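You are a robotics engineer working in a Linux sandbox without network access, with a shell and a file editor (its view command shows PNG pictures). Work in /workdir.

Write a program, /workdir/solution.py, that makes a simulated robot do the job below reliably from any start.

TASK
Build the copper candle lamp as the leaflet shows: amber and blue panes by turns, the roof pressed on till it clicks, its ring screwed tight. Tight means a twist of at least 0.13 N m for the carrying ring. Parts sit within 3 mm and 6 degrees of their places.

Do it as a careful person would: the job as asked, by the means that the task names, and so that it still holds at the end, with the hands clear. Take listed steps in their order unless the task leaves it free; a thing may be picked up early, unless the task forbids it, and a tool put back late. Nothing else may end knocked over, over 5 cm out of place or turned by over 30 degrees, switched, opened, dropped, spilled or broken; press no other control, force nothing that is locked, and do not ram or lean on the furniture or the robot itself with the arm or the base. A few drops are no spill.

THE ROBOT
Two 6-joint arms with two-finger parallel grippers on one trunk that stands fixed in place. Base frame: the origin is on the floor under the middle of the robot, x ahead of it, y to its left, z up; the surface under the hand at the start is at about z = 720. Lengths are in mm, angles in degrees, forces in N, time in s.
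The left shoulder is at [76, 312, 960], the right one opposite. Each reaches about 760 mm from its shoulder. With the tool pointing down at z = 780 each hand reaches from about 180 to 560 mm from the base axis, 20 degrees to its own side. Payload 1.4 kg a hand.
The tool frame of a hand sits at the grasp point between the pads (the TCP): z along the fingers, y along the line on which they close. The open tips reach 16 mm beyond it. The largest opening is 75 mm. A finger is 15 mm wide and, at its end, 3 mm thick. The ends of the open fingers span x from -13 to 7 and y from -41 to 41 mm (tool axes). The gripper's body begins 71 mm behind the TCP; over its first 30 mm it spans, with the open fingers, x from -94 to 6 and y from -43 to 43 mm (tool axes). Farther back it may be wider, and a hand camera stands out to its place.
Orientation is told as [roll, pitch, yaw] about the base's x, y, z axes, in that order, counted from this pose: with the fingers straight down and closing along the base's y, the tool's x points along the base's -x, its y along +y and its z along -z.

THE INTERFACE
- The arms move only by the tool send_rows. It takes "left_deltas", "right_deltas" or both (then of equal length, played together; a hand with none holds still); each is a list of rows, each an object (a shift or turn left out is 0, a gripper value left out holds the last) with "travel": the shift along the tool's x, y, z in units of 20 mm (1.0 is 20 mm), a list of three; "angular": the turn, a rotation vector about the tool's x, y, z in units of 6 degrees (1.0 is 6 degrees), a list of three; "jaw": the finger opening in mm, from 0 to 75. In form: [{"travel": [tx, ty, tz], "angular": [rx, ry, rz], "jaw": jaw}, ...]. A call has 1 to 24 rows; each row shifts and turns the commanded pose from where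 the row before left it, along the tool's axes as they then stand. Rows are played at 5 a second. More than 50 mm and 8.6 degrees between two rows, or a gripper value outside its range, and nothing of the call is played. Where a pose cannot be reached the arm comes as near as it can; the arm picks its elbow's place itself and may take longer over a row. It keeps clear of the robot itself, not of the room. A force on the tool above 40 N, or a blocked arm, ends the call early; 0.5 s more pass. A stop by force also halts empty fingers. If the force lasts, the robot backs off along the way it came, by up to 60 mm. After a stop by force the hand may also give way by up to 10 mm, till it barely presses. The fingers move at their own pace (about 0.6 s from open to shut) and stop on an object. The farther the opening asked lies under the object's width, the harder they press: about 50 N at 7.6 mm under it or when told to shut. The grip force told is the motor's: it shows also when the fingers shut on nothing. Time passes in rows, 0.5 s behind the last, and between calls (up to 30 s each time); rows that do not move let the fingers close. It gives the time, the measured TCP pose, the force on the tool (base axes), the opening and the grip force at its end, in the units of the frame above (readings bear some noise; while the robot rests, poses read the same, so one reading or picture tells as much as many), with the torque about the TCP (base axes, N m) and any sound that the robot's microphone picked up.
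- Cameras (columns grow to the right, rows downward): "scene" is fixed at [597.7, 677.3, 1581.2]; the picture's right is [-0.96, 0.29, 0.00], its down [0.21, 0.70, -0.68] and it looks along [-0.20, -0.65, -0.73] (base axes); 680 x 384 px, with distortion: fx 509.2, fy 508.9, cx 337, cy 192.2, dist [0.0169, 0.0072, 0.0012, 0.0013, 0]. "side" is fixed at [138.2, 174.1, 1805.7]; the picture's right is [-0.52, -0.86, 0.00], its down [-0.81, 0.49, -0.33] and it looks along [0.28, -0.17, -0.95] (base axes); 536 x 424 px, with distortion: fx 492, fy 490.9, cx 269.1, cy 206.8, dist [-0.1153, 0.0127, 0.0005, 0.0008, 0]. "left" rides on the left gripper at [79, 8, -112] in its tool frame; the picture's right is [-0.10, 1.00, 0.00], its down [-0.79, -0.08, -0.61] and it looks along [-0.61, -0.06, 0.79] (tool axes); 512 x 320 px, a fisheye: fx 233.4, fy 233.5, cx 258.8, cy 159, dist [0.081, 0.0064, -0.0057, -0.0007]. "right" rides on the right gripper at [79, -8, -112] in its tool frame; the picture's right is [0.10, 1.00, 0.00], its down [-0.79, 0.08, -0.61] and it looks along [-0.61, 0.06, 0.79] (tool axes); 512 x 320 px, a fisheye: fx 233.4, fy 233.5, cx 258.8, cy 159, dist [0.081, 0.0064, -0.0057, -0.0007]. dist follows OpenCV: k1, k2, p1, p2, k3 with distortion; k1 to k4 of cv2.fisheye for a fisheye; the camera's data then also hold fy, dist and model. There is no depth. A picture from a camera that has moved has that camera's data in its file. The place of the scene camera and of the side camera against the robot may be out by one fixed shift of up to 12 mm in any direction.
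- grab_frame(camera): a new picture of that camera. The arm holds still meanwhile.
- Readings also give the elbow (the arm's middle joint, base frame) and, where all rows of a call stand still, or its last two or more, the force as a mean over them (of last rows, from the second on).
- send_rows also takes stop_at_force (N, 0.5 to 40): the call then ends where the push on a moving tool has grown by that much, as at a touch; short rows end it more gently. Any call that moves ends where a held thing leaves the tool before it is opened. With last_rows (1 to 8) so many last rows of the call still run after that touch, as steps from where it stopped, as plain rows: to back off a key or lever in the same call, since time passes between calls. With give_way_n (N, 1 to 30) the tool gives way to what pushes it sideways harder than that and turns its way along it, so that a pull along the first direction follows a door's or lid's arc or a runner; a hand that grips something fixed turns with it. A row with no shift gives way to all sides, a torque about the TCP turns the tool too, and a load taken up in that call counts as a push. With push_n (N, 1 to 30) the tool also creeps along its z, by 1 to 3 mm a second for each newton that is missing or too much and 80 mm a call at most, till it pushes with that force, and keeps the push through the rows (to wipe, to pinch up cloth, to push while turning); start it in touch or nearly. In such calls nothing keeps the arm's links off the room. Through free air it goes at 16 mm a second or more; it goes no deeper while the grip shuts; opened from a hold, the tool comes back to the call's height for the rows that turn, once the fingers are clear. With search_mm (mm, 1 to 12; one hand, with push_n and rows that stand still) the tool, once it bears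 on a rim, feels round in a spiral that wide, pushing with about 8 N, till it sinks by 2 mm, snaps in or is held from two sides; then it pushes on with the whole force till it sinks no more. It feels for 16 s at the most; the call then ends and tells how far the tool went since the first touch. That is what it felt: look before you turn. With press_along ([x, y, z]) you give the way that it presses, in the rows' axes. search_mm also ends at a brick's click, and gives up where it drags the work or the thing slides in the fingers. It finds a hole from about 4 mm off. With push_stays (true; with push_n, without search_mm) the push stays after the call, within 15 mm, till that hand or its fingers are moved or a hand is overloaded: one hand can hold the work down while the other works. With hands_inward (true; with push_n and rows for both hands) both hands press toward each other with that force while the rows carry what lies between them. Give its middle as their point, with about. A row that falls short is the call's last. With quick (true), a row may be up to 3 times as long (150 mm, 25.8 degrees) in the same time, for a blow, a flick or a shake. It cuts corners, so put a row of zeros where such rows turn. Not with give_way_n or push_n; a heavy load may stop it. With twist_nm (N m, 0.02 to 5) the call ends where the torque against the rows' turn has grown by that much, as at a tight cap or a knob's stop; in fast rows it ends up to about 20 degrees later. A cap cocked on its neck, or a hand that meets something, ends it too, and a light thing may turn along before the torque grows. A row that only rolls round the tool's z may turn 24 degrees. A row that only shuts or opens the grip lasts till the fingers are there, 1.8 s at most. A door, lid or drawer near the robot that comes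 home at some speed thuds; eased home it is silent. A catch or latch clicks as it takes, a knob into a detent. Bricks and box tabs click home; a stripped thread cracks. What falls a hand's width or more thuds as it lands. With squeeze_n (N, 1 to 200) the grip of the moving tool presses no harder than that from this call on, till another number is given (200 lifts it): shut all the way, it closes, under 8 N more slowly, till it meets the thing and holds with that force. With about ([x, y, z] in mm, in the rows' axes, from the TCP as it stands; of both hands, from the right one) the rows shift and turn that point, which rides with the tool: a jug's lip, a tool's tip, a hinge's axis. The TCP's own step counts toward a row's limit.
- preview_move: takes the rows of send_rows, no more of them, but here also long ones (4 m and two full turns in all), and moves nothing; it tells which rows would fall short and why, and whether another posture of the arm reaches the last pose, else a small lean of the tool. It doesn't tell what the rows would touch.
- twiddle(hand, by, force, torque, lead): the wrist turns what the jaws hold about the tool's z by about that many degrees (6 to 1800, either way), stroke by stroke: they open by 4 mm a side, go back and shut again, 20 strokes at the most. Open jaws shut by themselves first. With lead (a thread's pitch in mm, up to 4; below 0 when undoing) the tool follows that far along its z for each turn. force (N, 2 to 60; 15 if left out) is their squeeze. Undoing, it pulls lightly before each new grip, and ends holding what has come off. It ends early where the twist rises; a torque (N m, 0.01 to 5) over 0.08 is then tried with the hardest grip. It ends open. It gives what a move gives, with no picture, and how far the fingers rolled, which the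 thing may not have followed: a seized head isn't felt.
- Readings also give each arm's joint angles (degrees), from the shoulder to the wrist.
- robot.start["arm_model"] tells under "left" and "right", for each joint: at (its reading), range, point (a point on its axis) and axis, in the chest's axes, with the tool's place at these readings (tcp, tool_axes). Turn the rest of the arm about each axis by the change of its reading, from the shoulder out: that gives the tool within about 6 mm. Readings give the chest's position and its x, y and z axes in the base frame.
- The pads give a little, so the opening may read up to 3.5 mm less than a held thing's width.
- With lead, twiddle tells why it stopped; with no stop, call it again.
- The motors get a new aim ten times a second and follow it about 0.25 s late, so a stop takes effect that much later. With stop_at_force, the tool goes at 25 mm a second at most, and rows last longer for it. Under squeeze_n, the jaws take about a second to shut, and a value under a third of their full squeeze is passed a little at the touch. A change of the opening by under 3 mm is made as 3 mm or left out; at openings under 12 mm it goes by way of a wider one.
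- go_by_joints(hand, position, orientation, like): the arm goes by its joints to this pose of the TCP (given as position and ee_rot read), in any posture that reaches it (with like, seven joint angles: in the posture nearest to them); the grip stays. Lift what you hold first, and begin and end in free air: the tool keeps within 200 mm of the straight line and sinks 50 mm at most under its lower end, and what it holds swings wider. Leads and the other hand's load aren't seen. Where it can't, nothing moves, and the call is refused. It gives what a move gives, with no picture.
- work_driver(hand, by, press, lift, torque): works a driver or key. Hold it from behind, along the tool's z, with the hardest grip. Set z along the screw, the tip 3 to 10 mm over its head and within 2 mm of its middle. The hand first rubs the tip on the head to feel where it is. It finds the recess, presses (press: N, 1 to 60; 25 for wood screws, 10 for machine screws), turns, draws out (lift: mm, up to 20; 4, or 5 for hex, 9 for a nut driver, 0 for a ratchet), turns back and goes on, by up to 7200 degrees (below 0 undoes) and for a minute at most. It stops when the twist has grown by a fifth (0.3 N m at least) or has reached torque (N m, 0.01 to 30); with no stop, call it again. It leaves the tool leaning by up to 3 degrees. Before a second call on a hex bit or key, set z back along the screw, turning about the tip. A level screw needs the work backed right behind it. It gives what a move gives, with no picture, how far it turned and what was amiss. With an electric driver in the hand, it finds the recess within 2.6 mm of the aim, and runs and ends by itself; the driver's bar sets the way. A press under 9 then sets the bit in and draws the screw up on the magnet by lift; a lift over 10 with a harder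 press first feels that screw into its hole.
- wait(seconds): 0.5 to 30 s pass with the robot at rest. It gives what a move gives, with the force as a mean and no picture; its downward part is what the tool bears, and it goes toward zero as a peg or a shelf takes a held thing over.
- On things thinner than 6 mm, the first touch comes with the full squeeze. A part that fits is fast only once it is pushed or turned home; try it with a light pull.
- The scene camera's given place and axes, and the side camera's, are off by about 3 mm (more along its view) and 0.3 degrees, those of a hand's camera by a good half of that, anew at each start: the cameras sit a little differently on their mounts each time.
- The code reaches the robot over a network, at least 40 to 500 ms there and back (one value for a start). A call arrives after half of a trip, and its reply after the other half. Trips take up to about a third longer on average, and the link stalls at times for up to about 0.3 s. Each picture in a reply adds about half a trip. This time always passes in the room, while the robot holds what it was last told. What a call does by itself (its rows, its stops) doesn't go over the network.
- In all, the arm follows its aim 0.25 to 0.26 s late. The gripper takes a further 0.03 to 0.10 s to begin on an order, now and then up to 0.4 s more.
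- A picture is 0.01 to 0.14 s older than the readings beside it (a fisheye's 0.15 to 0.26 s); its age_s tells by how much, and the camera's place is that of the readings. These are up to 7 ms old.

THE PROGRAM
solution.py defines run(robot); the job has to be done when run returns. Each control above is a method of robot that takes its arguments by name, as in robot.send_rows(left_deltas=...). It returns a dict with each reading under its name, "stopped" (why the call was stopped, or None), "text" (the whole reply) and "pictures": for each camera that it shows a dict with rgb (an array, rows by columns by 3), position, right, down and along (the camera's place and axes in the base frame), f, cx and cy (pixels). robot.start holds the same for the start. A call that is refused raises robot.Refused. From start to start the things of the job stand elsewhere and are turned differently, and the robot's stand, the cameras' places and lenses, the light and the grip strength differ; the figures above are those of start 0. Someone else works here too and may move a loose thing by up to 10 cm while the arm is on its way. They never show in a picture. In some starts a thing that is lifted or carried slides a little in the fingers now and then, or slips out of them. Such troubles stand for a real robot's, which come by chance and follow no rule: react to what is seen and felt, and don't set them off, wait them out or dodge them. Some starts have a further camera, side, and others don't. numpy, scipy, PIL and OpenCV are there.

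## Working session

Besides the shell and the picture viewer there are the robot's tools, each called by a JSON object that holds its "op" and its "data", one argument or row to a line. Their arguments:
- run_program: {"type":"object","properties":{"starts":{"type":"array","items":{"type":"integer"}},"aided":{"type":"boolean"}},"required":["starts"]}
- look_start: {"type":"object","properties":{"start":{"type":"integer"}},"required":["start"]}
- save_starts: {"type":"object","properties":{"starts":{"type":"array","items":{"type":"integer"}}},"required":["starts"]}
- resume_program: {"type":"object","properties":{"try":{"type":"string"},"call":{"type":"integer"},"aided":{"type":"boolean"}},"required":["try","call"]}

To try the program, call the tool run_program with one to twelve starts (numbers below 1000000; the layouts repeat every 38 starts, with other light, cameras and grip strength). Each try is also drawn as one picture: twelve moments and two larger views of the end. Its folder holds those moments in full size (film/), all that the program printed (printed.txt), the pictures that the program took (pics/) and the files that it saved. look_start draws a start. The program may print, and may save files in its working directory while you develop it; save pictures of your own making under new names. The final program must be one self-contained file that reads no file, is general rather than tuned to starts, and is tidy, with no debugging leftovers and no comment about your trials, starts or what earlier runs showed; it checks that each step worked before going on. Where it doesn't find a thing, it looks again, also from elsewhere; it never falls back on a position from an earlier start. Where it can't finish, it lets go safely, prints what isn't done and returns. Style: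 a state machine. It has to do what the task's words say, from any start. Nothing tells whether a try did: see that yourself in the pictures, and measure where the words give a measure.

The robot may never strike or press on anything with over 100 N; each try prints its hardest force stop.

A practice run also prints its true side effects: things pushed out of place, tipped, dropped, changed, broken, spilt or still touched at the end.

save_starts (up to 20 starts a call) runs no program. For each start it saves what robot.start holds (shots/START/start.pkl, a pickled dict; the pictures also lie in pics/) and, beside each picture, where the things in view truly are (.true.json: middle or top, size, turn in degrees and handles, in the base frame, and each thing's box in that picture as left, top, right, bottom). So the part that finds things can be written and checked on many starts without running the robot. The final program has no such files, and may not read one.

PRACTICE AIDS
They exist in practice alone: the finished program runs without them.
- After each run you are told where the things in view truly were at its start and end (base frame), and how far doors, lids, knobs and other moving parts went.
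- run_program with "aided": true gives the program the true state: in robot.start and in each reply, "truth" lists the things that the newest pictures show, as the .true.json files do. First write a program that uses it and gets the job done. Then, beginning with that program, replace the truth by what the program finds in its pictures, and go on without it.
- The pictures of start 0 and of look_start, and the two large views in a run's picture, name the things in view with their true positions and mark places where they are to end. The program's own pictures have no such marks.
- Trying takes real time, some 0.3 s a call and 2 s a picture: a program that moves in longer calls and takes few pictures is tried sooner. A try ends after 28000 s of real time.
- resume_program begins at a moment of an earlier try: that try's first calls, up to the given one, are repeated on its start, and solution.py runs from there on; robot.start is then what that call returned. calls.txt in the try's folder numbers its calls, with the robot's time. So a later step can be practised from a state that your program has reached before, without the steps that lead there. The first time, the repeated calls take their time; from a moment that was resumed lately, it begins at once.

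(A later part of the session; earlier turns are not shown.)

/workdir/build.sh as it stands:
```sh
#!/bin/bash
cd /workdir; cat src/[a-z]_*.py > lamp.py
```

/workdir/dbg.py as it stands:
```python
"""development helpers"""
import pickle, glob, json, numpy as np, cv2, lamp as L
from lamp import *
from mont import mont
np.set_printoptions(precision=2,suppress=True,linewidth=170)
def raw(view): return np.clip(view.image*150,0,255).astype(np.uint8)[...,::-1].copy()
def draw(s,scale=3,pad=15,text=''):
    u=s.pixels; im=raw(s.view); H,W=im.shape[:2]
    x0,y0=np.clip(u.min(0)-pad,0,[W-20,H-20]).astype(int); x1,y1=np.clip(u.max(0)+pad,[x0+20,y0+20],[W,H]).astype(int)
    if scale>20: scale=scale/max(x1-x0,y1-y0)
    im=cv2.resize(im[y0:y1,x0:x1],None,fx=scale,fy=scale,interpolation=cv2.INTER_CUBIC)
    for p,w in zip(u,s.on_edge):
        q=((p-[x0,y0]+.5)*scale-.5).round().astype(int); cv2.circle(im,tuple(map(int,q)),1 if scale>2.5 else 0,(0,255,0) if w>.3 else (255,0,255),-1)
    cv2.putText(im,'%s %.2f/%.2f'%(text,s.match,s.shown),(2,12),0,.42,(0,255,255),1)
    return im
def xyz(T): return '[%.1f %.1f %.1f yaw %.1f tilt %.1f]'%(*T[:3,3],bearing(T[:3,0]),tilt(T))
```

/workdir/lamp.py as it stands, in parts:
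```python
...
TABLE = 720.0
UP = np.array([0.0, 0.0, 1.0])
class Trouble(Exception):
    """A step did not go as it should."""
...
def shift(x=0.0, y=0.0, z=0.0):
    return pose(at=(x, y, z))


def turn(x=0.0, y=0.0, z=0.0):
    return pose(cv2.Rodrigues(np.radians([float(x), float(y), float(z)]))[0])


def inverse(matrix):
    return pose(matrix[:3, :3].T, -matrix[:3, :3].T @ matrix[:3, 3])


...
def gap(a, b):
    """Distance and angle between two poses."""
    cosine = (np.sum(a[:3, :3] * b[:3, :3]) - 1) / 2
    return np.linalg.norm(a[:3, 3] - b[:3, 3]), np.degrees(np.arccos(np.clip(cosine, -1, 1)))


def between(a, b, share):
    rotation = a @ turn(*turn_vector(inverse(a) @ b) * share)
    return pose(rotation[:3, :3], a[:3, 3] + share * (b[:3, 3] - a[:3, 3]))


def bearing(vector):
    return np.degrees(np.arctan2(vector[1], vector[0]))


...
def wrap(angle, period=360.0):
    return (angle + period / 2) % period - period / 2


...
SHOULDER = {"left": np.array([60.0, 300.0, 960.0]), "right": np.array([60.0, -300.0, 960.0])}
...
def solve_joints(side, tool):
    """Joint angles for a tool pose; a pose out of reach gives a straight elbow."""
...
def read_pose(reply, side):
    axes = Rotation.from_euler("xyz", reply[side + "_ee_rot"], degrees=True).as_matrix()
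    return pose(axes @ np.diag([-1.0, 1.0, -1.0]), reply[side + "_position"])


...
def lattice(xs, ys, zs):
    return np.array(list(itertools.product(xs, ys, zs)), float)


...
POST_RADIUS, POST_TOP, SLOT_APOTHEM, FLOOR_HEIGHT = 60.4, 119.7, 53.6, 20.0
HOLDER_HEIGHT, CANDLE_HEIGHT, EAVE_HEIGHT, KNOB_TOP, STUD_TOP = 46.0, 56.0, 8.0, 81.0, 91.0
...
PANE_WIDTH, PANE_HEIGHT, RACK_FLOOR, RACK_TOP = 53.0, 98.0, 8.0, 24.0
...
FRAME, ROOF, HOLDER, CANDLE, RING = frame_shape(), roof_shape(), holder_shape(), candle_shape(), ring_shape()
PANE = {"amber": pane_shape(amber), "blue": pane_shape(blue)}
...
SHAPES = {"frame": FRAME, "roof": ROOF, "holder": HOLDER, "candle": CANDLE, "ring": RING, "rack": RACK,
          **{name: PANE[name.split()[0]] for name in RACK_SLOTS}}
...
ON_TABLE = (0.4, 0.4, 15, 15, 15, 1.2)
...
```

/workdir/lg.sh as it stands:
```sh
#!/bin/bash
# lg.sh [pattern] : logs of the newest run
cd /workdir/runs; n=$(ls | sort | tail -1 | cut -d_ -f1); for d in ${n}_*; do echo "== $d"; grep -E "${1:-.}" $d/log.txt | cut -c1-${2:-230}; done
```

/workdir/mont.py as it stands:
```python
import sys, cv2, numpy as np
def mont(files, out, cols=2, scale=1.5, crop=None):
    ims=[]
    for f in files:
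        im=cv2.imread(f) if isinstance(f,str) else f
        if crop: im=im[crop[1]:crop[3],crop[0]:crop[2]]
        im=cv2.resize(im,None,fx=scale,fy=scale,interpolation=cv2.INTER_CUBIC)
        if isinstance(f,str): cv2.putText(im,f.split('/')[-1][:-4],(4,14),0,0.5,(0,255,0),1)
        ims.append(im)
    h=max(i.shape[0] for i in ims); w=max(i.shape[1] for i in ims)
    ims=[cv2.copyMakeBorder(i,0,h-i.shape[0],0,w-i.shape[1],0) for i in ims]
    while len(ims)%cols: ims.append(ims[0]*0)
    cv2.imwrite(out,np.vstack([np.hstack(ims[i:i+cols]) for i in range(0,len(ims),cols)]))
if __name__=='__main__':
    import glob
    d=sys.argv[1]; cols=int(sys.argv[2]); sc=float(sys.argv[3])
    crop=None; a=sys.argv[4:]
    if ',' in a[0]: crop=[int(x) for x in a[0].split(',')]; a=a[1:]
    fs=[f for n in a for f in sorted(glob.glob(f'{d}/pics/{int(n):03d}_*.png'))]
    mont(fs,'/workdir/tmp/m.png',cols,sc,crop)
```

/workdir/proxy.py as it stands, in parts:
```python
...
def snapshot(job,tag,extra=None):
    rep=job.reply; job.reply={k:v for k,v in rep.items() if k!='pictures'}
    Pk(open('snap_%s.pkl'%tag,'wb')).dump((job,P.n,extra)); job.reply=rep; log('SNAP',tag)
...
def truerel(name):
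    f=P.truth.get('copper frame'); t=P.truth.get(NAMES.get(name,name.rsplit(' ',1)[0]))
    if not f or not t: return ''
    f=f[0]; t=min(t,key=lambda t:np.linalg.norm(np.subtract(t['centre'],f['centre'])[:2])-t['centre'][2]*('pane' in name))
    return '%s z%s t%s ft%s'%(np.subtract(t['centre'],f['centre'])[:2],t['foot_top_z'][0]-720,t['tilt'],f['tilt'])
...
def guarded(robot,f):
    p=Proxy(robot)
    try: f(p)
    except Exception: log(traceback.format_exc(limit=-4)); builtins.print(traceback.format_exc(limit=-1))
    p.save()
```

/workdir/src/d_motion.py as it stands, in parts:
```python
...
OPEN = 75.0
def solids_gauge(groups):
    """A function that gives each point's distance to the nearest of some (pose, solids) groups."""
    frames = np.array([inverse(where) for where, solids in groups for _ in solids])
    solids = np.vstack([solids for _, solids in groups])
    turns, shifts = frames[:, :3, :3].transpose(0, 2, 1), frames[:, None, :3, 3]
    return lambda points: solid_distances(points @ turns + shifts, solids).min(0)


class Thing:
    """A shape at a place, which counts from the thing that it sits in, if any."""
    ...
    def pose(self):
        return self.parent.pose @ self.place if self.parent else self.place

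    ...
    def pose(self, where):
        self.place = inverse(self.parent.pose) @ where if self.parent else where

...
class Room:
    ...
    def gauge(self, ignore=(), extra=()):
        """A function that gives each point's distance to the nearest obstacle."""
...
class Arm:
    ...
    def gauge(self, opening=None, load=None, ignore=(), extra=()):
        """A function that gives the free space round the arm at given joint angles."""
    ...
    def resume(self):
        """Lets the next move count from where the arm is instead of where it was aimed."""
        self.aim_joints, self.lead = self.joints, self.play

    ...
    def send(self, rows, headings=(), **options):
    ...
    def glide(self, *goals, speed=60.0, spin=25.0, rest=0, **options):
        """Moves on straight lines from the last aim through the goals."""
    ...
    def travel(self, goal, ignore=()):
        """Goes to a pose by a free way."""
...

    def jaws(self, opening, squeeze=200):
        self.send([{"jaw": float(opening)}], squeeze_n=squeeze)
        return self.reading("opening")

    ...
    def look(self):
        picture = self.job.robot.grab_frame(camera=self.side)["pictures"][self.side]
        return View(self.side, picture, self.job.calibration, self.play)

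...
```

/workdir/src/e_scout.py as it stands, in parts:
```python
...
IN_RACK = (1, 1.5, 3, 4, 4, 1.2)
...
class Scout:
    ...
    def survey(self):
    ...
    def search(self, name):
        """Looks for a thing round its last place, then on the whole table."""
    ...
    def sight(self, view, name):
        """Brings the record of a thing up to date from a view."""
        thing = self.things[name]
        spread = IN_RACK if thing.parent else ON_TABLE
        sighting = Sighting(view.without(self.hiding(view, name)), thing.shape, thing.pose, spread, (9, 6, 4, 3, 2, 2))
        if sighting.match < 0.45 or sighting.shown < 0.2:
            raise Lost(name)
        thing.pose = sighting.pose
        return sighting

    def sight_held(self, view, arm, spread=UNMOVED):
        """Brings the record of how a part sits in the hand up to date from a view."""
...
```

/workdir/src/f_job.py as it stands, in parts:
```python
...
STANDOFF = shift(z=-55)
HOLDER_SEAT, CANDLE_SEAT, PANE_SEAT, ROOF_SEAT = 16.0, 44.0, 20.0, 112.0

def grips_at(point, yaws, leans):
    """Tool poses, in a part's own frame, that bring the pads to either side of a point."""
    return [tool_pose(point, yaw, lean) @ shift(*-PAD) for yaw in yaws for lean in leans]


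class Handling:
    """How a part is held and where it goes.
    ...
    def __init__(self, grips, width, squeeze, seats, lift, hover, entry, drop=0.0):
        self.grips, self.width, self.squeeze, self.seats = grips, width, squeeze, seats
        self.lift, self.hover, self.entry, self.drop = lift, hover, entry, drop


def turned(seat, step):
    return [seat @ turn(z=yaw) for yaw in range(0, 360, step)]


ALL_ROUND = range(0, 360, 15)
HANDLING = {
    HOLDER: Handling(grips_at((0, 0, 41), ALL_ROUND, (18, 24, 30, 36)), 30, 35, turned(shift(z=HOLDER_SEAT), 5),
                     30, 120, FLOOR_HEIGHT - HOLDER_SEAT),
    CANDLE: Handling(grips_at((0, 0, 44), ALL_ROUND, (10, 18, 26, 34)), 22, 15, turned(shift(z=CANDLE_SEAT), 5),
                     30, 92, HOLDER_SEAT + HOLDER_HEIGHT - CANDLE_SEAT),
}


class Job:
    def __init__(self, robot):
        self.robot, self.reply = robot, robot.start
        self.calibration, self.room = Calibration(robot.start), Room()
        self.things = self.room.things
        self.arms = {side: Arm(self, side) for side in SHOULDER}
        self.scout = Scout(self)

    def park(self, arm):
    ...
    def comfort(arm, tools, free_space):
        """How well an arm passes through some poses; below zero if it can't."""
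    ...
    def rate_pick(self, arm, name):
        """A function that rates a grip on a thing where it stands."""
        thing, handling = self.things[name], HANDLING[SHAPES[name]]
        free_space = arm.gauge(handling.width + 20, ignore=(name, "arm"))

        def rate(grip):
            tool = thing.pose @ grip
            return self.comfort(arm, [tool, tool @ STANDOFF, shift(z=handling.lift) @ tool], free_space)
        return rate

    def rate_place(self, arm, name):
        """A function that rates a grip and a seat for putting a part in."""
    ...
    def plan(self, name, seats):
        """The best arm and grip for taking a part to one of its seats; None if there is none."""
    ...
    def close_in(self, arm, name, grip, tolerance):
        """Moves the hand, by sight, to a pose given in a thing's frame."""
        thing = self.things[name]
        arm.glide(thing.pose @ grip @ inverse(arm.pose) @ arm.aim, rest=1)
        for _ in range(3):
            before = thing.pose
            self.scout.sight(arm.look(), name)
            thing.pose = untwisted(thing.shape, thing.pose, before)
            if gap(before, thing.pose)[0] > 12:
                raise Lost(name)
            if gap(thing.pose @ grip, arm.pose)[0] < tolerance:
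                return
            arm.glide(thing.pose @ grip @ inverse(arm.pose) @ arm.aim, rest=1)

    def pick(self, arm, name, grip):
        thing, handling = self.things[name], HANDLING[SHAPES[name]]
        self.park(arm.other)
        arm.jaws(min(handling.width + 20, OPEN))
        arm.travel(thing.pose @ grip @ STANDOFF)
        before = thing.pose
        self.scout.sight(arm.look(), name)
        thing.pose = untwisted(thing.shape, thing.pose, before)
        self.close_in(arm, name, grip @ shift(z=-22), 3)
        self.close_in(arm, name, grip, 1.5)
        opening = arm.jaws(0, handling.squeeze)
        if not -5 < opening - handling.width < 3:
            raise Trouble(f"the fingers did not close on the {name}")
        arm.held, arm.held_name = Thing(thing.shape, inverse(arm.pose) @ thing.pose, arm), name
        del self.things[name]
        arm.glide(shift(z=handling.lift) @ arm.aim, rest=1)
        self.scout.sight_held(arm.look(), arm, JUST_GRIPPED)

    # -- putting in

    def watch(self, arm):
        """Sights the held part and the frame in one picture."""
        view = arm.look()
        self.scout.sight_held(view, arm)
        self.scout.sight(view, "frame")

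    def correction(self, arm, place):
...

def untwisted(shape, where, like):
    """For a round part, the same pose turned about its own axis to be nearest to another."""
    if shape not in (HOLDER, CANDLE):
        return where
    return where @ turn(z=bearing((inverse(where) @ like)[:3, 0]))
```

```bash
cd /workdir; ./lg.sh 'rel|STOP|SOUND|^[^[]|\] [a-zA-Z]' 200 | grep -v cand
```

```text
== 010_start0
[44] SNAP survey
[44] plan ('right', '[437.5 -225.1 766.3 yaw -168.5 tilt 156.0]')
[48]   see holder 0.92/0.99 [439.1 -224.6 719.0 yaw 0.4 tilt 0.1] [440.0, -229.0, 743.0] y93.0 t0
[50]   see holder 0.95/1.00 [439.3 -224.5 718.4 yaw 1.0 tilt 0.2] [440.0, -229.0, 743.0] y93.0 t0
[52]   see holder 0.92/1.00 [439.8 -224.4 718.4 yaw -1.2 tilt 0.3] [440.0, -229.0, 743.0] y93.0 t0
[55] SNAP picked
[57]   see frame 0.92/0.67 [458.7 -51.7 720.2 yaw 35.1 tilt 0.2] [460.0, -56.0, 780.0] y-146.0 t0
[57]   rel [-1.1 1.7 137.8 yaw -44.5 tilt 0.4] F [-3.9, -2.3, -1.0] lag [-0.8 -0.3  2.1] true [-2.  0.] z138.0 t1 ft0
[59]   see frame 0.95/0.67 [458.4 -51.4 720.2 yaw 35.2 tilt 0.3] [460.0, -56.0, 780.0] y-146.0 t0
[59]   rel [0.3 -0.2 136.4 yaw -44.6 tilt 0.3] F [-2.9, -1.8, -1.0] lag [-0.8  0.2  2.5] true [0. 0.] z137.0 t1 ft0
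[61]   see frame 0.88/0.56 [457.8 -49.9 719.8 yaw 35.3 tilt 0.2] [460.0, -56.0, 780.0] y-146.0 t0
[61]   rel [0.3 -1.8 46.2 yaw -44.9 tilt 0.4] F [0.2, 0.1, 0.2] lag [-0.3  0.3  3.3] true [ 1. -2.] z46.0 t1 ft0
[63]   see frame 0.91/0.46 [458.0 -50.1 719.7 yaw 35.3 tilt 0.2] [460.0, -56.0, 780.0] y-146.0 t0
[63]   rel [-0.9 -0.6 24.7 yaw -44.7 tilt 0.5] F [0.0, 0.0, -0.1] lag [-0.3 -0.7  2.9] true [ 0. -1.] z24.0 t1 ft0
[65]   see frame 0.93/0.45 [458.2 -49.5 720.0 yaw 35.3 tilt 0.2] [460.0, -56.0, 780.0] y-146.0 t0
[65]   rel [0.1 -0.6 22.2 yaw -45.0 tilt 0.1] F [0.7, 0.6, -1.2] lag [ 0.3 -0.6  0.4] true [0. 0.] z22.0 t1 ft0
[67]   see frame 0.91/0.45 [458.2 -49.9 720.6 yaw 35.2 tilt 0.3] [460.0, -56.0, 780.0] y-146.0 t0
[67]   rel [-1.1 -0.2 23.1 yaw -44.9 tilt 0.1] F [2.0, 2.0, -1.7] lag [-0.3 -1.8 -0.9] true [-1. -1.] z23.0 t1 ft0
[69]   see frame 0.92/0.46 [458.3 -49.7 720.6 yaw 35.3 tilt 0.3] [460.0, -56.0, 780.0] y-146.0 t0
[69]   rel [0.9 -0.2 25.1 yaw -45.0 tilt 0.1] F [0.7, -0.1, -1.7] lag [ 0.6 -1.3 -0.8] true [1. 0.] z25.0 t0 ft0
[71]   see frame 0.92/0.47 [458.1 -49.7 720.5 yaw 35.3 tilt 0.3] [460.0, -56.0, 780.0] y-146.0 t0
[71]   rel [0.5 0.5 26.1 yaw -44.9 tilt 0.2] F [2.2, 1.4, -1.4] lag [ 0.4 -0.7  0.3] true [0. 0.] z26.0 t0 ft0
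[73]   see frame 0.90/0.46 [458.0 -50.0 719.8 yaw 35.3 tilt 0.2] [460.0, -56.0, 780.0] y-146.0 t0
[73]   rel [9.7 -5.5 20.0 yaw -45.0 tilt 2.9] F [0.9, 0.7, -1.0] lag [ 0.9 -0.9  0.9] true [0. 0.] z26.0 t0 ft0
[73] SNAP aligned
[75]   see frame 0.92/0.46 [458.1 -50.3 719.5 yaw 35.3 tilt 0.2] [460.0, -56.0, 780.0] y-146.0 t0
[75]   rel [9.6 -5.2 18.8 yaw -45.1 tilt 2.9] F [0.0, 0.9, 0.7] lag [ 0.8 -1.1  2.9] true [0. 0.] z25.0 t0 ft0
[77]   see frame 0.94/0.45 [457.8 -49.9 719.5 yaw 35.3 tilt 0.2] [460.0, -56.0, 780.0] y-146.0 t0
[77]   rel [9.5 -5.7 14.3 yaw -45.1 tilt 2.8] F [-0.6, -0.6, 1.2] lag [ 0.8 -1.1  1.9] true [0. 0.] z20.0 t0 ft0
[79]   see frame 0.91/0.44 [458.1 -50.7 718.6 yaw 35.2 tilt 0.1] [460.0, -56.0, 780.0] y-146.0 t0
[79]   rel [10.4 -5.5 7.0 yaw -45.0 tilt 2.1] F [1.6, 1.2, 8.5] lag [ 1.1 -1.5 -6.5] true [1. 0.] z13.0 t0 ft0
[81]   see frame 0.91/0.46 [458.4 -50.6 719.6 yaw 35.2 tilt 0.2] [460.0, -56.0, 780.0] y-146.0 t0
[81]   rel [11.0 -5.9 6.9 yaw -45.0 tilt 2.0] F [-0.4, 0.6, -0.5] lag [ 1.9 -1.3 -5.6] true [1. 0.] z13.0 t0 ft0
== 010_start22
[43] SNAP survey
[43] plan ('right', '[407.5 -350.3 766.2 yaw 177.8 tilt 156.0]')
[47]   see holder 0.92/1.00 [410.8 -355.6 718.5 yaw -2.5 tilt 0.3] [397.0, -363.0, 743.0] y-129.0 t0
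[49]   see holder 0.88/1.00 [411.9 -355.7 717.5 yaw -2.9 tilt 0.5] [397.0, -363.0, 743.0] y-129.0 t0
[51]   see holder 0.86/1.00 [412.2 -355.4 717.0 yaw -0.0 tilt 0.5] [397.0, -363.0, 743.0] y-129.0 t0
[54] SNAP picked
[56]   see frame 0.92/0.66 [487.4 2.7 720.3 yaw 4.6 tilt 0.2] [484.0, -9.0, 780.0] y63.0 t0
[56]   rel [-0.5 0.9 138.2 yaw 30.1 tilt 0.5] F [-3.5, -2.7, -2.1] lag [0.3 0.9 2.5] true [-2.  1.] z139.0 t1 ft0
[58]   see frame 0.91/0.65 [486.6 3.1 720.2 yaw 4.8 tilt 0.3] [484.0, -9.0, 780.0] y63.0 t0
[58]   rel [0.8 0.5 135.9 yaw 29.9 tilt 0.3] F [-3.1, -2.3, -1.7] lag [0.5 2.1 2.3] true [0. 0.] z136.0 t1 ft0
[60]   see frame 0.76/0.55 [486.6 5.1 719.7 yaw 4.6 tilt 0.1] [484.0, -9.0, 780.0] y63.0 t0
[60]   rel [-1.0 -4.7 46.4 yaw 29.8 tilt 0.6] F [-1.5, -0.8, 0.7] lag [-0.1 -0.8  3.2] true [-2. -5.] z46.0 t2 ft0
[62]   see frame 0.77/0.54 [486.4 5.8 720.0 yaw 4.7 tilt 0.2] [484.0, -9.0, 780.0] y63.0 t0
[62]   rel [0.3 -2.0 43.8 yaw 29.9 tilt 0.3] F [-1.3, -1.8, -0.4] lag [ 0.3 -2.   2.3] true [-1. -2.] z44.0 t1 ft0
[64]   see frame 0.80/0.49 [486.6 5.9 719.1 yaw 4.7 tilt 0.2] [484.0, -9.0, 780.0] y63.0 t0
[64]   rel [-0.7 1.0 26.1 yaw 30.0 tilt 0.1] F [0.2, -0.4, -0.2] lag [-0.3 -0.9  2.5] true [-2.  1.] z26.0 t1 ft0
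[66]   see frame 0.80/0.49 [486.6 5.9 718.8 yaw 4.8 tilt 0.2] [484.0, -9.0, 780.0] y63.0 t0
[66]   rel [-0.5 0.4 26.1 yaw 29.8 tilt 0.1] F [0.3, -0.1, 0.0] lag [-0.8 -0.6  3.3] true [-2.  1.] z25.0 t1 ft0
[68]   see frame 0.80/0.49 [486.6 6.1 718.8 yaw 4.7 tilt 0.2] [484.0, -9.0, 780.0] y63.0 t0
[68]   rel [1.4 0.5 24.6 yaw 29.8 tilt 0.0] F [-3.3, -1.9, -0.5] lag [0.5 0.1 2.9] true [0. 1.] z24.0 t1 ft0
[70]   see frame 0.80/0.47 [486.3 6.0 719.4 yaw 5.1 tilt 0.1] [484.0, -9.0, 780.0] y63.0 t0
[70]   rel [0.1 -0.5 23.1 yaw 29.4 tilt 0.2] F [1.9, 0.2, -0.8] lag [ 0.5 -0.2  1.6] true [-1.  0.] z22.0 t1 ft0
[72]   see frame 0.81/0.47 [486.5 6.1 719.8 yaw 4.9 tilt 0.1] [484.0, -9.0, 780.0] y63.0 t0
[72]   rel [-0.2 -0.4 23.1 yaw 29.6 tilt 0.2] F [0.3, -0.2, -2.0] lag [ 0.7 -0.6  0.1] true [-1.  0.] z22.0 t1 ft0
[74]   see frame 0.82/0.47 [486.8 6.1 720.1 yaw 4.9 tilt 0.1] [484.0, -9.0, 780.0] y63.0 t0
[74]   rel [-1.2 0.3 23.5 yaw 29.7 tilt 0.1] F [0.0, 0.0, -2.1] lag [-0.2 -0.3 -1.1] true [-3.  0.] z23.0 t1 ft0
[74] SNAP aligned
[76]   see frame 0.80/0.48 [486.9 5.9 719.6 yaw 4.7 tilt 0.2] [484.0, -9.0, 780.0] y63.0 t0
[76]   rel [-2.2 0.1 22.7 yaw 29.9 tilt 0.2] F [-1.5, -0.9, -0.5] lag [-0.9 -0.7  1.2] true [-3.  0.] z23.0 t1 ft0
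[78]   see frame 0.81/0.47 [486.4 6.0 719.3 yaw 4.9 tilt 0.1] [484.0, -9.0, 780.0] y63.0 t0
[78]   rel [-0.9 0.7 21.6 yaw 29.8 tilt 0.2] F [0.3, 0.5, -0.1] lag [-0.4  0.   3.3] true [-2.  1.] z22.0 t1 ft0
[80]   see frame 0.83/0.44 [485.9 5.2 718.1 yaw 5.0 tilt 0.4] [484.0, -9.0, 780.0] y63.0 t0
[80]   rel [1.9 1.4 12.6 yaw 30.2 tilt 2.9] F [-1.3, -1.2, 6.3] lag [ 0.4 -0.6 -7.2] true [0. 1.] z13.0 t1 ft0
[82] Traceback (most recent call last):
  File "/workdir/proxy.py", line 54, in w
    r=g(*a,**k); f(r,*a,**k); return r
  File "/workdir/lamp.py", line 1205, in watch
    self.scout.sight_held(view, arm)
    ~~~~~~~~~~~~~~~~~~~~~^^^^^^^^^^^
  File "/workdir/proxy.py", line 65, in w
    try: s=g(sc,view,what,*a,**k); return s
           ~^^^^^^^^^^^^^^^^^^^^^
  File "/workdir/lamp.py", line 1058, in sight_held
    raise Trouble(f"the {arm.held_name} does not show in the hand")
lamp.Trouble: the holder does not show in the hand
```

```bash
cd /workdir; cat > t20.py <<'E'
from dbg import *
import sys
def series(run,side):
    log=pickle.load(open(run+'/log.pkl','rb')); T=read_pose(log[0][2],side); out=[]
    for i,(n,k,o) in enumerate(log):
        if n!='send_rows' or side+'_deltas' not in k: continue
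        for r in k[side+'_deltas']: T=T@shift(*np.array(r.get('travel',[0,0,0]))*20)@turn(*np.array(r.get('angular',[0,0,0]))*6)
        out.append((i,solve_joints(side,T),solve_joints(side,read_pose(o,side)),len(k[side+'_deltas'])))
    return out
for run in ('runs/010_start0','runs/010_start22'):
    S=series(run,'right')
    for a,b in zip(S,S[1:]):
        if 57<b[0]<79: print(b[0],'dcmd',(b[1]-a[1]),'dq',(b[2]-a[2]),'lag',b[1]-b[2])
    print()
E
python3 t20.py | sed 's/  */ /g'
```

```text
58 dcmd [-0.32 0.66 -0.66 0.26 -0.27 -0.18] dq [-0.26 0.53 -0.49 0.03 -0.34 -0.14] lag [ 0. 0.11 -0.06 0.03 -0.44 0.31]
60 dcmd [ -0.02 6.72 10.67 -17.1 0.03 -0.01] dq [ 0.01 6.67 10.54 -16.83 -0.09 0.18] lag [-0.03 0.16 0.07 -0.24 -0.33 0.12]
62 dcmd [ 0.51 1.92 2.15 -4.4 -0.13 0.22] dq [ 0.39 2.09 1.86 -3.9 -0.09 0. ] lag [ 0.08 -0.01 0.36 -0.74 -0.38 0.34]
64 dcmd [ 0.05 -0.26 0.51 -0.74 0.03 0.07] dq [ 0.04 0.15 0.41 -0.99 -0.08 0.32] lag [ 0.1 -0.42 0.47 -0.49 -0.27 0.09]
66 dcmd [ 0.07 -0.4 0.02 0.32 -0.01 0.07] dq [-0. -0.43 0.41 0.02 0. -0. ] lag [ 0.17 -0.39 0.07 -0.19 -0.28 0.16]
68 dcmd [ 0.05 -0.1 -0.3 0.3 -0.03 0.03] dq [ 0.03 0. -0.5 0.28 -0.01 -0.01] lag [ 0.18 -0.49 0.28 -0.17 -0.3 0.21]
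70 dcmd [ 0.03 -0.07 0.14 0.04 -0. 0.03] dq [ 0.06 -0.27 0.25 -0.04 0.1 -0.04] lag [ 0.15 -0.29 0.16 -0.09 -0.41 0.28]
72 dcmd [-0.3 0.18 -0.07 0.05 -0.05 -0.06] dq [-0.14 0.1 -0.04 0. -0.33 0.06] lag [-0. -0.21 0.13 -0.04 -0.12 0.16]
74 dcmd [-0. 0.4 0.2 -0.59 0. -0. ] dq [ 0.06 0.14 0.15 -0.27 -0.02 0.06] lag [-0.07 0.05 0.19 -0.36 -0.1 0.11]
76 dcmd [-0. 0.41 0.19 -0.59 0. -0. ] dq [-0.03 0.51 0.27 -0.79 0.01 -0.03] lag [-0.04 -0.05 0.11 -0.17 -0.1 0.13]
78 dcmd [0. 0. 0. 0. 0. 0.] dq [ 0.02 0.55 1.44 -2.7 -0.19 -0.04] lag [-0.06 -0.6 -1.33 2.53 0.08 0.17]

59 dcmd [ -0.16 3.98 13.85 -17.74 0.31 -0.04] dq [ -0.31 3.45 14.51 -17.57 0.19 0.09] lag [-0.08 0.29 -0.08 -0.51 0.15 -0.04]
61 dcmd [ 0.63 0.24 0.05 -0.9 -0.06 0.38] dq [ 0.47 0.4 -0.1 -0.71 0.12 0.15] lag [ 0.09 0.13 0.07 -0.69 -0.02 0.19]
63 dcmd [ 0.21 1.51 1.81 -3.65 -0.08 0.19] dq [ 0.36 1.42 1.96 -3.78 -0.12 0.23] lag [-0.06 0.22 -0.08 -0.56 0.02 0.15]
65 dcmd [-0.39 0.21 -0.16 0.04 0.04 -0.13] dq [-0.33 -0. 0.05 -0.05 -0.03 0.07] lag [-0.13 0.43 -0.29 -0.47 0.08 -0.04]
67 dcmd [-0.07 0.3 -0.34 0.18 0.03 -0.06] dq [-0.09 0.65 -0.87 0.33 0.04 -0.08] lag [-0.11 0.08 0.25 -0.61 0.07 -0.02]
69 dcmd [ 0.28 -0.38 0.62 -0.23 0.02 0.03] dq [ 0.25 -0.15 0.44 -0.09 -0.01 0.05] lag [-0.07 -0.15 0.43 -0.75 0.1 -0.04]
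71 dcmd [ 0.11 -0.29 0.12 0.04 -0.17 0.05] dq [ 0.03 -0.04 0. 0.04 -0.01 0.03] lag [ 0.01 -0.4 0.56 -0.76 -0.06 -0.02]
73 dcmd [ 0.06 -0.29 0.13 -0.02 -0.11 0.02] dq [ 0.15 -0.33 0.49 -0.36 -0.09 -0.05] lag [-0.07 -0.36 0.19 -0.42 -0.08 0.06]
75 dcmd [-0. 0.33 0.23 -0.55 0. -0. ] dq [ 0.05 0. 0.27 -0.16 -0.11 0.05] lag [-0.12 -0.03 0.15 -0.81 0.03 0.01]
77 dcmd [-0. 0.34 0.22 -0.55 0. -0. ] dq [-0.08 0.08 0.29 -0.67 0.11 -0.09] lag [-0.04 0.23 0.08 -0.68 -0.08 0.09]
```

```bash
cd /workdir
python3 - <<'E'
p='/workdir/src/d_motion.py'; s=open(p).read()
s=s.replace('''    def jaws(self''','''    def press(self, force, rows=2, **options):
        """Pushes straight down; with search_mm it feels round for the way in."""
        self.send([{}] * rows, push_n=force, press_along=list(-self.pose[2, :3]), **options)
        self.resume()

    def nudge(self, move, speed=45.0):
        """Makes a move (base frame); a short one counts from the aim, which friction holds off the hand."""
        short = gap(move @ self.pose, self.pose)[0] < 10
        if self.glide(move @ (self.aim if short else self.pose), speed=speed, rest=2):
            raise Trouble(f"the {self.side} arm was stopped")

    def jaws(self''')
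open(p,'w').write(s)
p='/workdir/src/f_job.py'; s=open(p).read()
s=s.replace("HOLDER_SEAT, CANDLE_SEAT, PANE_SEAT, ROOF_SEAT = 16.0, 44.0, 20.0, 112.0","HOLDER_SEAT, CANDLE_SEAT, PANE_SEAT, ROOF_SEAT = 13.0, 41.0, 20.0, 112.0")
a=s.index("ALL_ROUND ="); b=s.index("class Job:")
s=s[:a]+'''ALL_ROUND = range(0, 360, 15)
SLOTS = [turn(z=30 + 60 * k) @ shift(SLOT_APOTHEM, 0, PANE_SEAT) for k in range(6)]
POST_GRIPS = [turn(z=60 * k) @ grip for k in range(6) for grip in grips_at((POST_RADIUS, 0, 106), (0, 180), (0, 12, 24, 36))]
PANE_GRIPS = grips_at((0, 0, PANE_HEIGHT - 8), (0, 180), (0, 8, 16, 24, 32))
HANDLING = {
    FRAME: Handling(POST_GRIPS, 18, 60, [], 5, 0, 0),
    HOLDER: Handling(grips_at((0, 0, 41), ALL_ROUND, (18, 24, 30, 36)), 30, 35, turned(shift(z=HOLDER_SEAT), 5),
                     30, 122, FLOOR_HEIGHT - HOLDER_SEAT),
    CANDLE: Handling(grips_at((0, 0, 44), ALL_ROUND, (10, 18, 26, 34)), 22, 15, turned(shift(z=CANDLE_SEAT), 5),
                     30, 94, HOLDER_SEAT + HOLDER_HEIGHT - CANDLE_SEAT),
    ROOF: Handling(grips_at((0, 0, 74), range(0, 360, 10), (0, 15, 25, 35, 45)), 26, 60, turned(shift(z=ROOF_SEAT), 60),
                   30, 30, POST_TOP - ROOF_SEAT),
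    **{shape: Handling(PANE_GRIPS, PANE_WIDTH, 18, [], 100, 114, POST_TOP - PANE_SEAT, 26) for shape in PANE.values()},
}


'''+s[b:]
s=s.replace("arm.glide(thing.pose @ grip @ inverse(arm.pose) @ arm.aim, rest=1)","arm.nudge(thing.pose @ grip @ inverse(arm.pose))")
a=s.index("    # -- putting in"); b=s.index("def untwisted")
s=s[:a]+'''    def let_go(self, arm, parent=None):
        """Opens the fingers and draws the hand back; the part is recorded where it was held."""
        thing, name = arm.held, arm.held_name
        self.things[name] = Thing(thing.shape, inverse(parent.pose) @ thing.pose if parent else thing.pose, parent)
        arm.jaws(min(HANDLING[thing.shape].width + 9, OPEN))
        arm.held = arm.held_name = None
        arm.resume()
        arm.glide(shift(z=30) @ arm.aim)

    # -- moving the frame

    def frame_spots(self):
        """Free places that the frame can be slid to, the handiest first."""
        frame = self.things["frame"]
        here = frame.pose[:3, 3] * [1, 1, 0] + TABLE * UP
        others = {name: thing for name, thing in self.things.items() if frame not in (thing, thing.parent)}
        distances = solids_gauge([(thing.pose, thing.shape.solids) for thing in others.values()])
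        spots = lattice(np.arange(max(self.scout.front + 72, 290), 560, 8), np.arange(-200, 280, 8), (TABLE,))
        ways = np.linspace(here, spots, 15) + 10 * UP
        room = distances(ways.reshape(-1, 3)).reshape(15, -1)
        free = (room[-1] > 92) & (room.min(0) > min(86, room[0, 0] - 1))
        far = {side: np.linalg.norm((spots - shoulder)[:, :2], axis=1) for side, shoulder in SHOULDER.items()}
        cost = np.maximum(far["left"] - 400, 0) + np.maximum(far["right"] - 510, 0) + 0.1 * np.linalg.norm(spots - here, axis=1)
        for name in others.keys() & {"holder", "candle", "ring"}:
            cost += np.maximum(150 - np.linalg.norm(spots - others[name].centre, axis=1), 0)
        poses = []
        for spot in spots[free][np.argsort(cost[free])][:40:4]:
            yaw = bearing(frame.pose[:3, 0])
            poses.append(shift(*spot) @ turn(z=yaw + wrap(bearing(spot - SHOULDER["left"]) + 30 - yaw, 60)))
        return poses

    def plan_fetch(self):
        """The arm, grip and place for sliding the frame to a handier place; None if there is none."""
        frame = self.things["frame"]
        inside = [name for name, thing in self.things.items() if frame in (thing, thing.parent)]
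        for spot in self.frame_spots():
            plans = []
            for arm in self.arms.values():
                rate_pick, free_space = self.rate_pick(arm, "frame"), arm.gauge(38, ignore=inside + ["arm"])
                for grip in POST_GRIPS:
                    way = [between(frame.pose, spot, share) @ grip for share in (0.3, 0.6, 1)]
                    if rate_pick(grip) > 0:
                        plans.append((rate_pick(grip) * self.comfort(arm, way + [shift(z=30) @ way[-1]], free_space), arm, grip))
            rating, arm, grip = max(plans, key=lambda plan: plan[0], default=(0, None, None))
            if rating > 0:
                return arm, grip, spot
        return None

    def fetch_frame(self, arm, grip, spot):
        frame = self.things["frame"]
        self.grasp(arm, "frame", grip)
        held, raised = inverse(arm.aim) @ frame.pose, shift(z=HANDLING[FRAME].lift)
        way = [raised @ between(frame.pose, spot, share) for share in np.linspace(0, 1, 5)] + [spot]
        arm.glide(*[where @ inverse(held) for where in way], speed=50, spin=15, rest=1)
        frame.pose = spot
        arm.jaws(38)
        arm.glide(shift(z=30) @ arm.aim, rest=1)
        self.scout.sight(arm.look(), "frame")

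    # -- putting in

    def watch(self, arm, part=True):
        """Sights the frame, and the held part in the same picture."""
        view = arm.look()
        if part:
            self.scout.sight_held(view, arm)
        self.scout.sight(view, "frame")

    def offset(self, arm, place):
        return (inverse(self.things["frame"].pose) @ arm.held.pose)[:3, 3] - place[:3, 3]

    def align(self, arm, place, tolerance, part=True):
        """Brings the held part to a place in the lamp, by sight."""
        for _ in range(6):
            goal = untwisted(arm.held.shape, self.things["frame"].pose @ place, arm.held.pose)
            arm.nudge(goal @ inverse(arm.held.pose))
            self.watch(arm, part)
            if np.linalg.norm(self.offset(arm, place)[:2]) < tolerance:
                return

    def carry(self, arm, seats):
        """Takes the held part to above the best of its seats; returns that seat."""
        handling, grip = HANDLING[arm.held.shape], inverse(arm.held.place)
        rate = self.rate_place(arm, arm.held_name)
        seat = max(seats, key=lambda seat: rate(grip, seat))
        arm.travel(shift(z=handling.hover) @ self.things["frame"].pose @ seat @ grip)
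        self.watch(arm)
        return seat

    def lower_inside(self, arm, seat):
        """Lowers the holder or the candle between the posts and feels it into its seat."""
        handling = HANDLING[arm.held.shape]
        self.align(arm, shift(z=handling.hover) @ seat, 3)
        self.align(arm, shift(z=handling.entry + 22) @ seat, 2.5, part=False)
        self.align(arm, shift(z=handling.entry + 4) @ seat, 1.2, part=False)
        arm.press(5, search_mm=4)
        self.watch(arm, part=False)


'''+s[b:]
a=s.index("    def pick(self"); b=s.index("        arm.held, arm.held_name = Thing")
body=s[a:b].replace("def pick(self, arm, name, grip):","def grasp(self, arm, name, grip):")
s=s[:a]+body+'''
    def pick(self, arm, name, grip):
        thing, handling = self.things[name], HANDLING[SHAPES[name]]
        self.grasp(arm, name, grip)
'''+s[b:]
s=s.replace("free_space = arm.gauge(handling.width + 20, ignore=(name, \"arm\"))","free_space = arm.gauge(handling.gape, ignore=(name, \"arm\"))")
s=s.replace("arm.jaws(min(handling.width + 20, OPEN))","arm.jaws(handling.gape)")
s=s.replace("        self.lift, self.hover, self.entry, self.drop = lift, hover, entry, drop\n","        self.lift, self.hover, self.entry, self.drop = lift, hover, entry, drop\n        self.gape = min(width + 20, 66)\n")
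open(p,'w').write(s)
p='/workdir/src/e_scout.py'; s=open(p).read()
s=s.replace("spread = IN_RACK if thing.parent else ON_TABLE","spread = IN_RACK if thing.parent else ON_TABLE")
open(p,'w').write(s)
E
cat > solution.py <<'E'
import sys; sys.path.insert(0,'/workdir')
from proxy import *
def retry(j,f):
    for k in range(3):
        try: return f()
        except Lost as e: log(e); j.scout.search(e.name)
def go(p):
    j=Job(p); j.scout.survey(); snapshot(j,'survey')
    for name in ('holder','candle'):
      h=HANDLING[SHAPES[name]]
      def f():
            arm,grip=j.plan(name,h.seats); log('plan',arm.side,xyz(j.things[name].pose@grip)); j.pick(arm,name,grip); return arm
      arm=retry(j,f); seat=retry(j,lambda:j.carry(arm,h.seats))
      j.lower_inside(arm,seat); j.let_go(arm,j.things['frame']); arm.look(); log('TRUE',truerel(name))
    snapshot(j,'candle')
    def f():
        arm,grip,spot=j.plan_fetch(); log('fetch',arm.side,xyz(j.things['frame'].pose@grip),xyz(spot)); j.fetch_frame(arm,grip,spot)
    retry(j,f); snapshot(j,'fetched')
    name='amber pane 1'; seats=[s@turn(z=a) for s in SLOTS for a in (0,180)]; h=HANDLING[SHAPES[name]]
    def f():
            arm,grip=j.plan(name,seats); log('plan',arm.side,xyz(j.things[name].pose@grip)); j.pick(arm,name,grip); return arm
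    arm=retry(j,f); seat=retry(j,lambda:j.carry(arm,seats)); log('seat',xyz(seat))
    j.align(arm,shift(z=h.entry+4)@seat,0.8); snapshot(j,'pane',seat)
    arm.press(3,search_mm=3); log(j.reply['text'].split('clock')[0]); j.watch(arm)
def run(robot): guarded(robot,go)
E
./build.sh
```

```text
(no output)
```

{"op": "run_program", "data": {
  "starts": [0,22],
  "aided": true
}}

```text
start 0: the program ran to its end; ended at 321 s after 178 calls; force stops 0; side effects: none; picture: runs/011_start0/film.png
truly, at the start (base frame, mm): copper frame middle [460.0, -56.0, 780.0], turned -146.0 degrees; candle holder middle [440.0, -229.0, 743.0], turned 93.0 degrees; short candle middle [370.0, 97.0, 750.0], turned 65.0 degrees; amber pane middle [509.0, 236.0, 777.0], turned -113.0 degrees; blue pane middle [474.0, 157.0, 777.0], turned -113.0 degrees; amber pane middle [520.0, 137.0, 777.0], turned -113.0 degrees; blue pane middle [554.0, 216.0, 777.0], turned -113.0 degrees; amber pane middle [600.0, 196.0, 777.0], turned -113.0 degrees; blue pane middle [566.0, 117.0, 777.0], turned -113.0 degrees; copper roof middle [572.0, -253.0, 765.0], turned -90.0 degrees; carrying ring middle [460.0, -386.0, 728.0], turned 161.0 degrees; button peg middle [440.0, 440.0, 748.0], turned 180.0 degrees; button peg middle [490.0, 440.0, 748.0], turned 180.0 degrees; cedar rail middle [545.0, 440.0, 801.0], turned -90.0 degrees; drilled stile middle [390.0, 700.0, 738.0], turned -90.0 degrees; rail rack middle [525.0, 440.0, 733.0], turned -90.0 degrees
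truly, at the end (base frame, mm): copper frame middle [379.0, 44.0, 780.0], turned -129.0 degrees; candle holder middle [380.0, 44.0, 756.0], turned 100.0 degrees; short candle middle [380.0, 44.0, 791.0], turned 64.0 degrees; amber pane middle [509.0, 236.0, 777.0], turned -113.0 degrees; blue pane middle [474.0, 157.0, 777.0], turned -113.0 degrees; amber pane middle [520.0, 137.0, 777.0], turned -113.0 degrees; blue pane middle [554.0, 216.0, 777.0], turned -113.0 degrees; amber pane middle [600.0, 196.0, 777.0], turned -113.0 degrees; blue pane middle [566.0, 117.0, 777.0], turned -113.0 degrees; copper roof middle [572.0, -253.0, 765.0], turned -90.0 degrees; carrying ring middle [460.0, -386.0, 728.0], turned 161.0 degrees; pane rack middle [537.0, 176.0, 732.0], turned -113.0 degrees; cedar rail middle [545.0, 440.0, 801.0], turned -90.0 degrees; cedar rail middle [605.0, 440.0, 801.0], turned -90.0 degrees; button peg middle [490.0, 440.0, 748.0], turned 180.0 degrees; rail rack middle [525.0, 440.0, 733.0], turned -90.0 degrees
Traceback (most recent call last):
  File "/workdir/lamp.py", line 1058, in sight
    raise Lost(name)
lamp.Lost: the amber pane 1 is not where it was

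During handling of the above exception, another exception occurred:

Traceback (most recent call last):
  File "/workdir/lamp.py", line 1039, in search
    raise Trouble(f"the {name} is nowhere to be seen")
lamp.Trouble: the amber pane 1 is nowhere to be seen

start 22: the program ran to its end; ended at 151 s after 95 calls; force stops 0; side effects: tl candle is still touched; picture: runs/011_start22/film.png
truly, at the start (base frame, mm): copper frame middle [484.0, -9.0, 780.0], turned 63.0 degrees; candle holder middle [397.0, -363.0, 743.0], turned -129.0 degrees; short candle middle [344.0, 102.0, 750.0], turned -116.0 degrees; amber pane middle [445.0, 253.0, 777.0], turned -90.0 degrees; blue pane middle [444.0, 167.0, 777.0], turned -90.0 degrees; amber pane middle [494.0, 167.0, 777.0], turned -90.0 degrees; blue pane middle [495.0, 253.0, 777.0], turned -90.0 degrees; amber pane middle [545.0, 253.0, 777.0], turned -90.0 degrees; blue pane middle [544.0, 167.0, 777.0], turned -90.0 degrees; copper roof middle [501.0, -210.0, 765.0], turned -89.0 degrees; carrying ring middle [317.0, -238.0, 728.0], turned 142.0 degrees; button peg middle [390.0, 490.0, 748.0], turned 180.0 degrees; button peg middle [440.0, 490.0, 748.0], turned 180.0 degrees; cedar rail middle [495.0, 490.0, 801.0], turned -90.0 degrees; rail rack middle [475.0, 490.0, 733.0], turned -90.0 degrees; cedar rail middle [555.0, 490.0, 801.0], turned -90.0 degrees
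truly, at the end (base frame, mm): copper frame middle [483.0, -9.0, 780.0], turned 63.0 degrees; candle holder middle [483.0, -9.0, 756.0], turned -95.0 degrees; short candle middle [481.0, -9.0, 887.0], turned -140.0 degrees; amber pane middle [445.0, 253.0, 777.0], turned -90.0 degrees; blue pane middle [444.0, 167.0, 777.0], turned -90.0 degrees; amber pane middle [494.0, 167.0, 777.0], turned -90.0 degrees; blue pane middle [495.0, 253.0, 777.0], turned -90.0 degrees; amber pane middle [545.0, 253.0, 777.0], turned -90.0 degrees; blue pane middle [544.0, 167.0, 777.0], turned -90.0 degrees; copper roof middle [501.0, -210.0, 765.0], turned -89.0 degrees; carrying ring middle [317.0, -238.0, 728.0], turned 142.0 degrees; candle lamp leaflet middle [714.0, 27.0, 853.0], turned -91.0 degrees; pane rack middle [495.0, 210.0, 732.0], turned -90.0 degrees; button peg middle [390.0, 490.0, 748.0], turned 180.0 degrees; cedar rail middle [495.0, 490.0, 801.0], turned -90.0 degrees; button peg middle [440.0, 490.0, 748.0], turned 180.0 degrees
Traceback (most recent call last):
  File "/workdir/lamp.py", line 1069, in sight_held
    raise Trouble(f"the {arm.held_name} does not show in the hand")
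lamp.Trouble: the candle does not show in the hand
```

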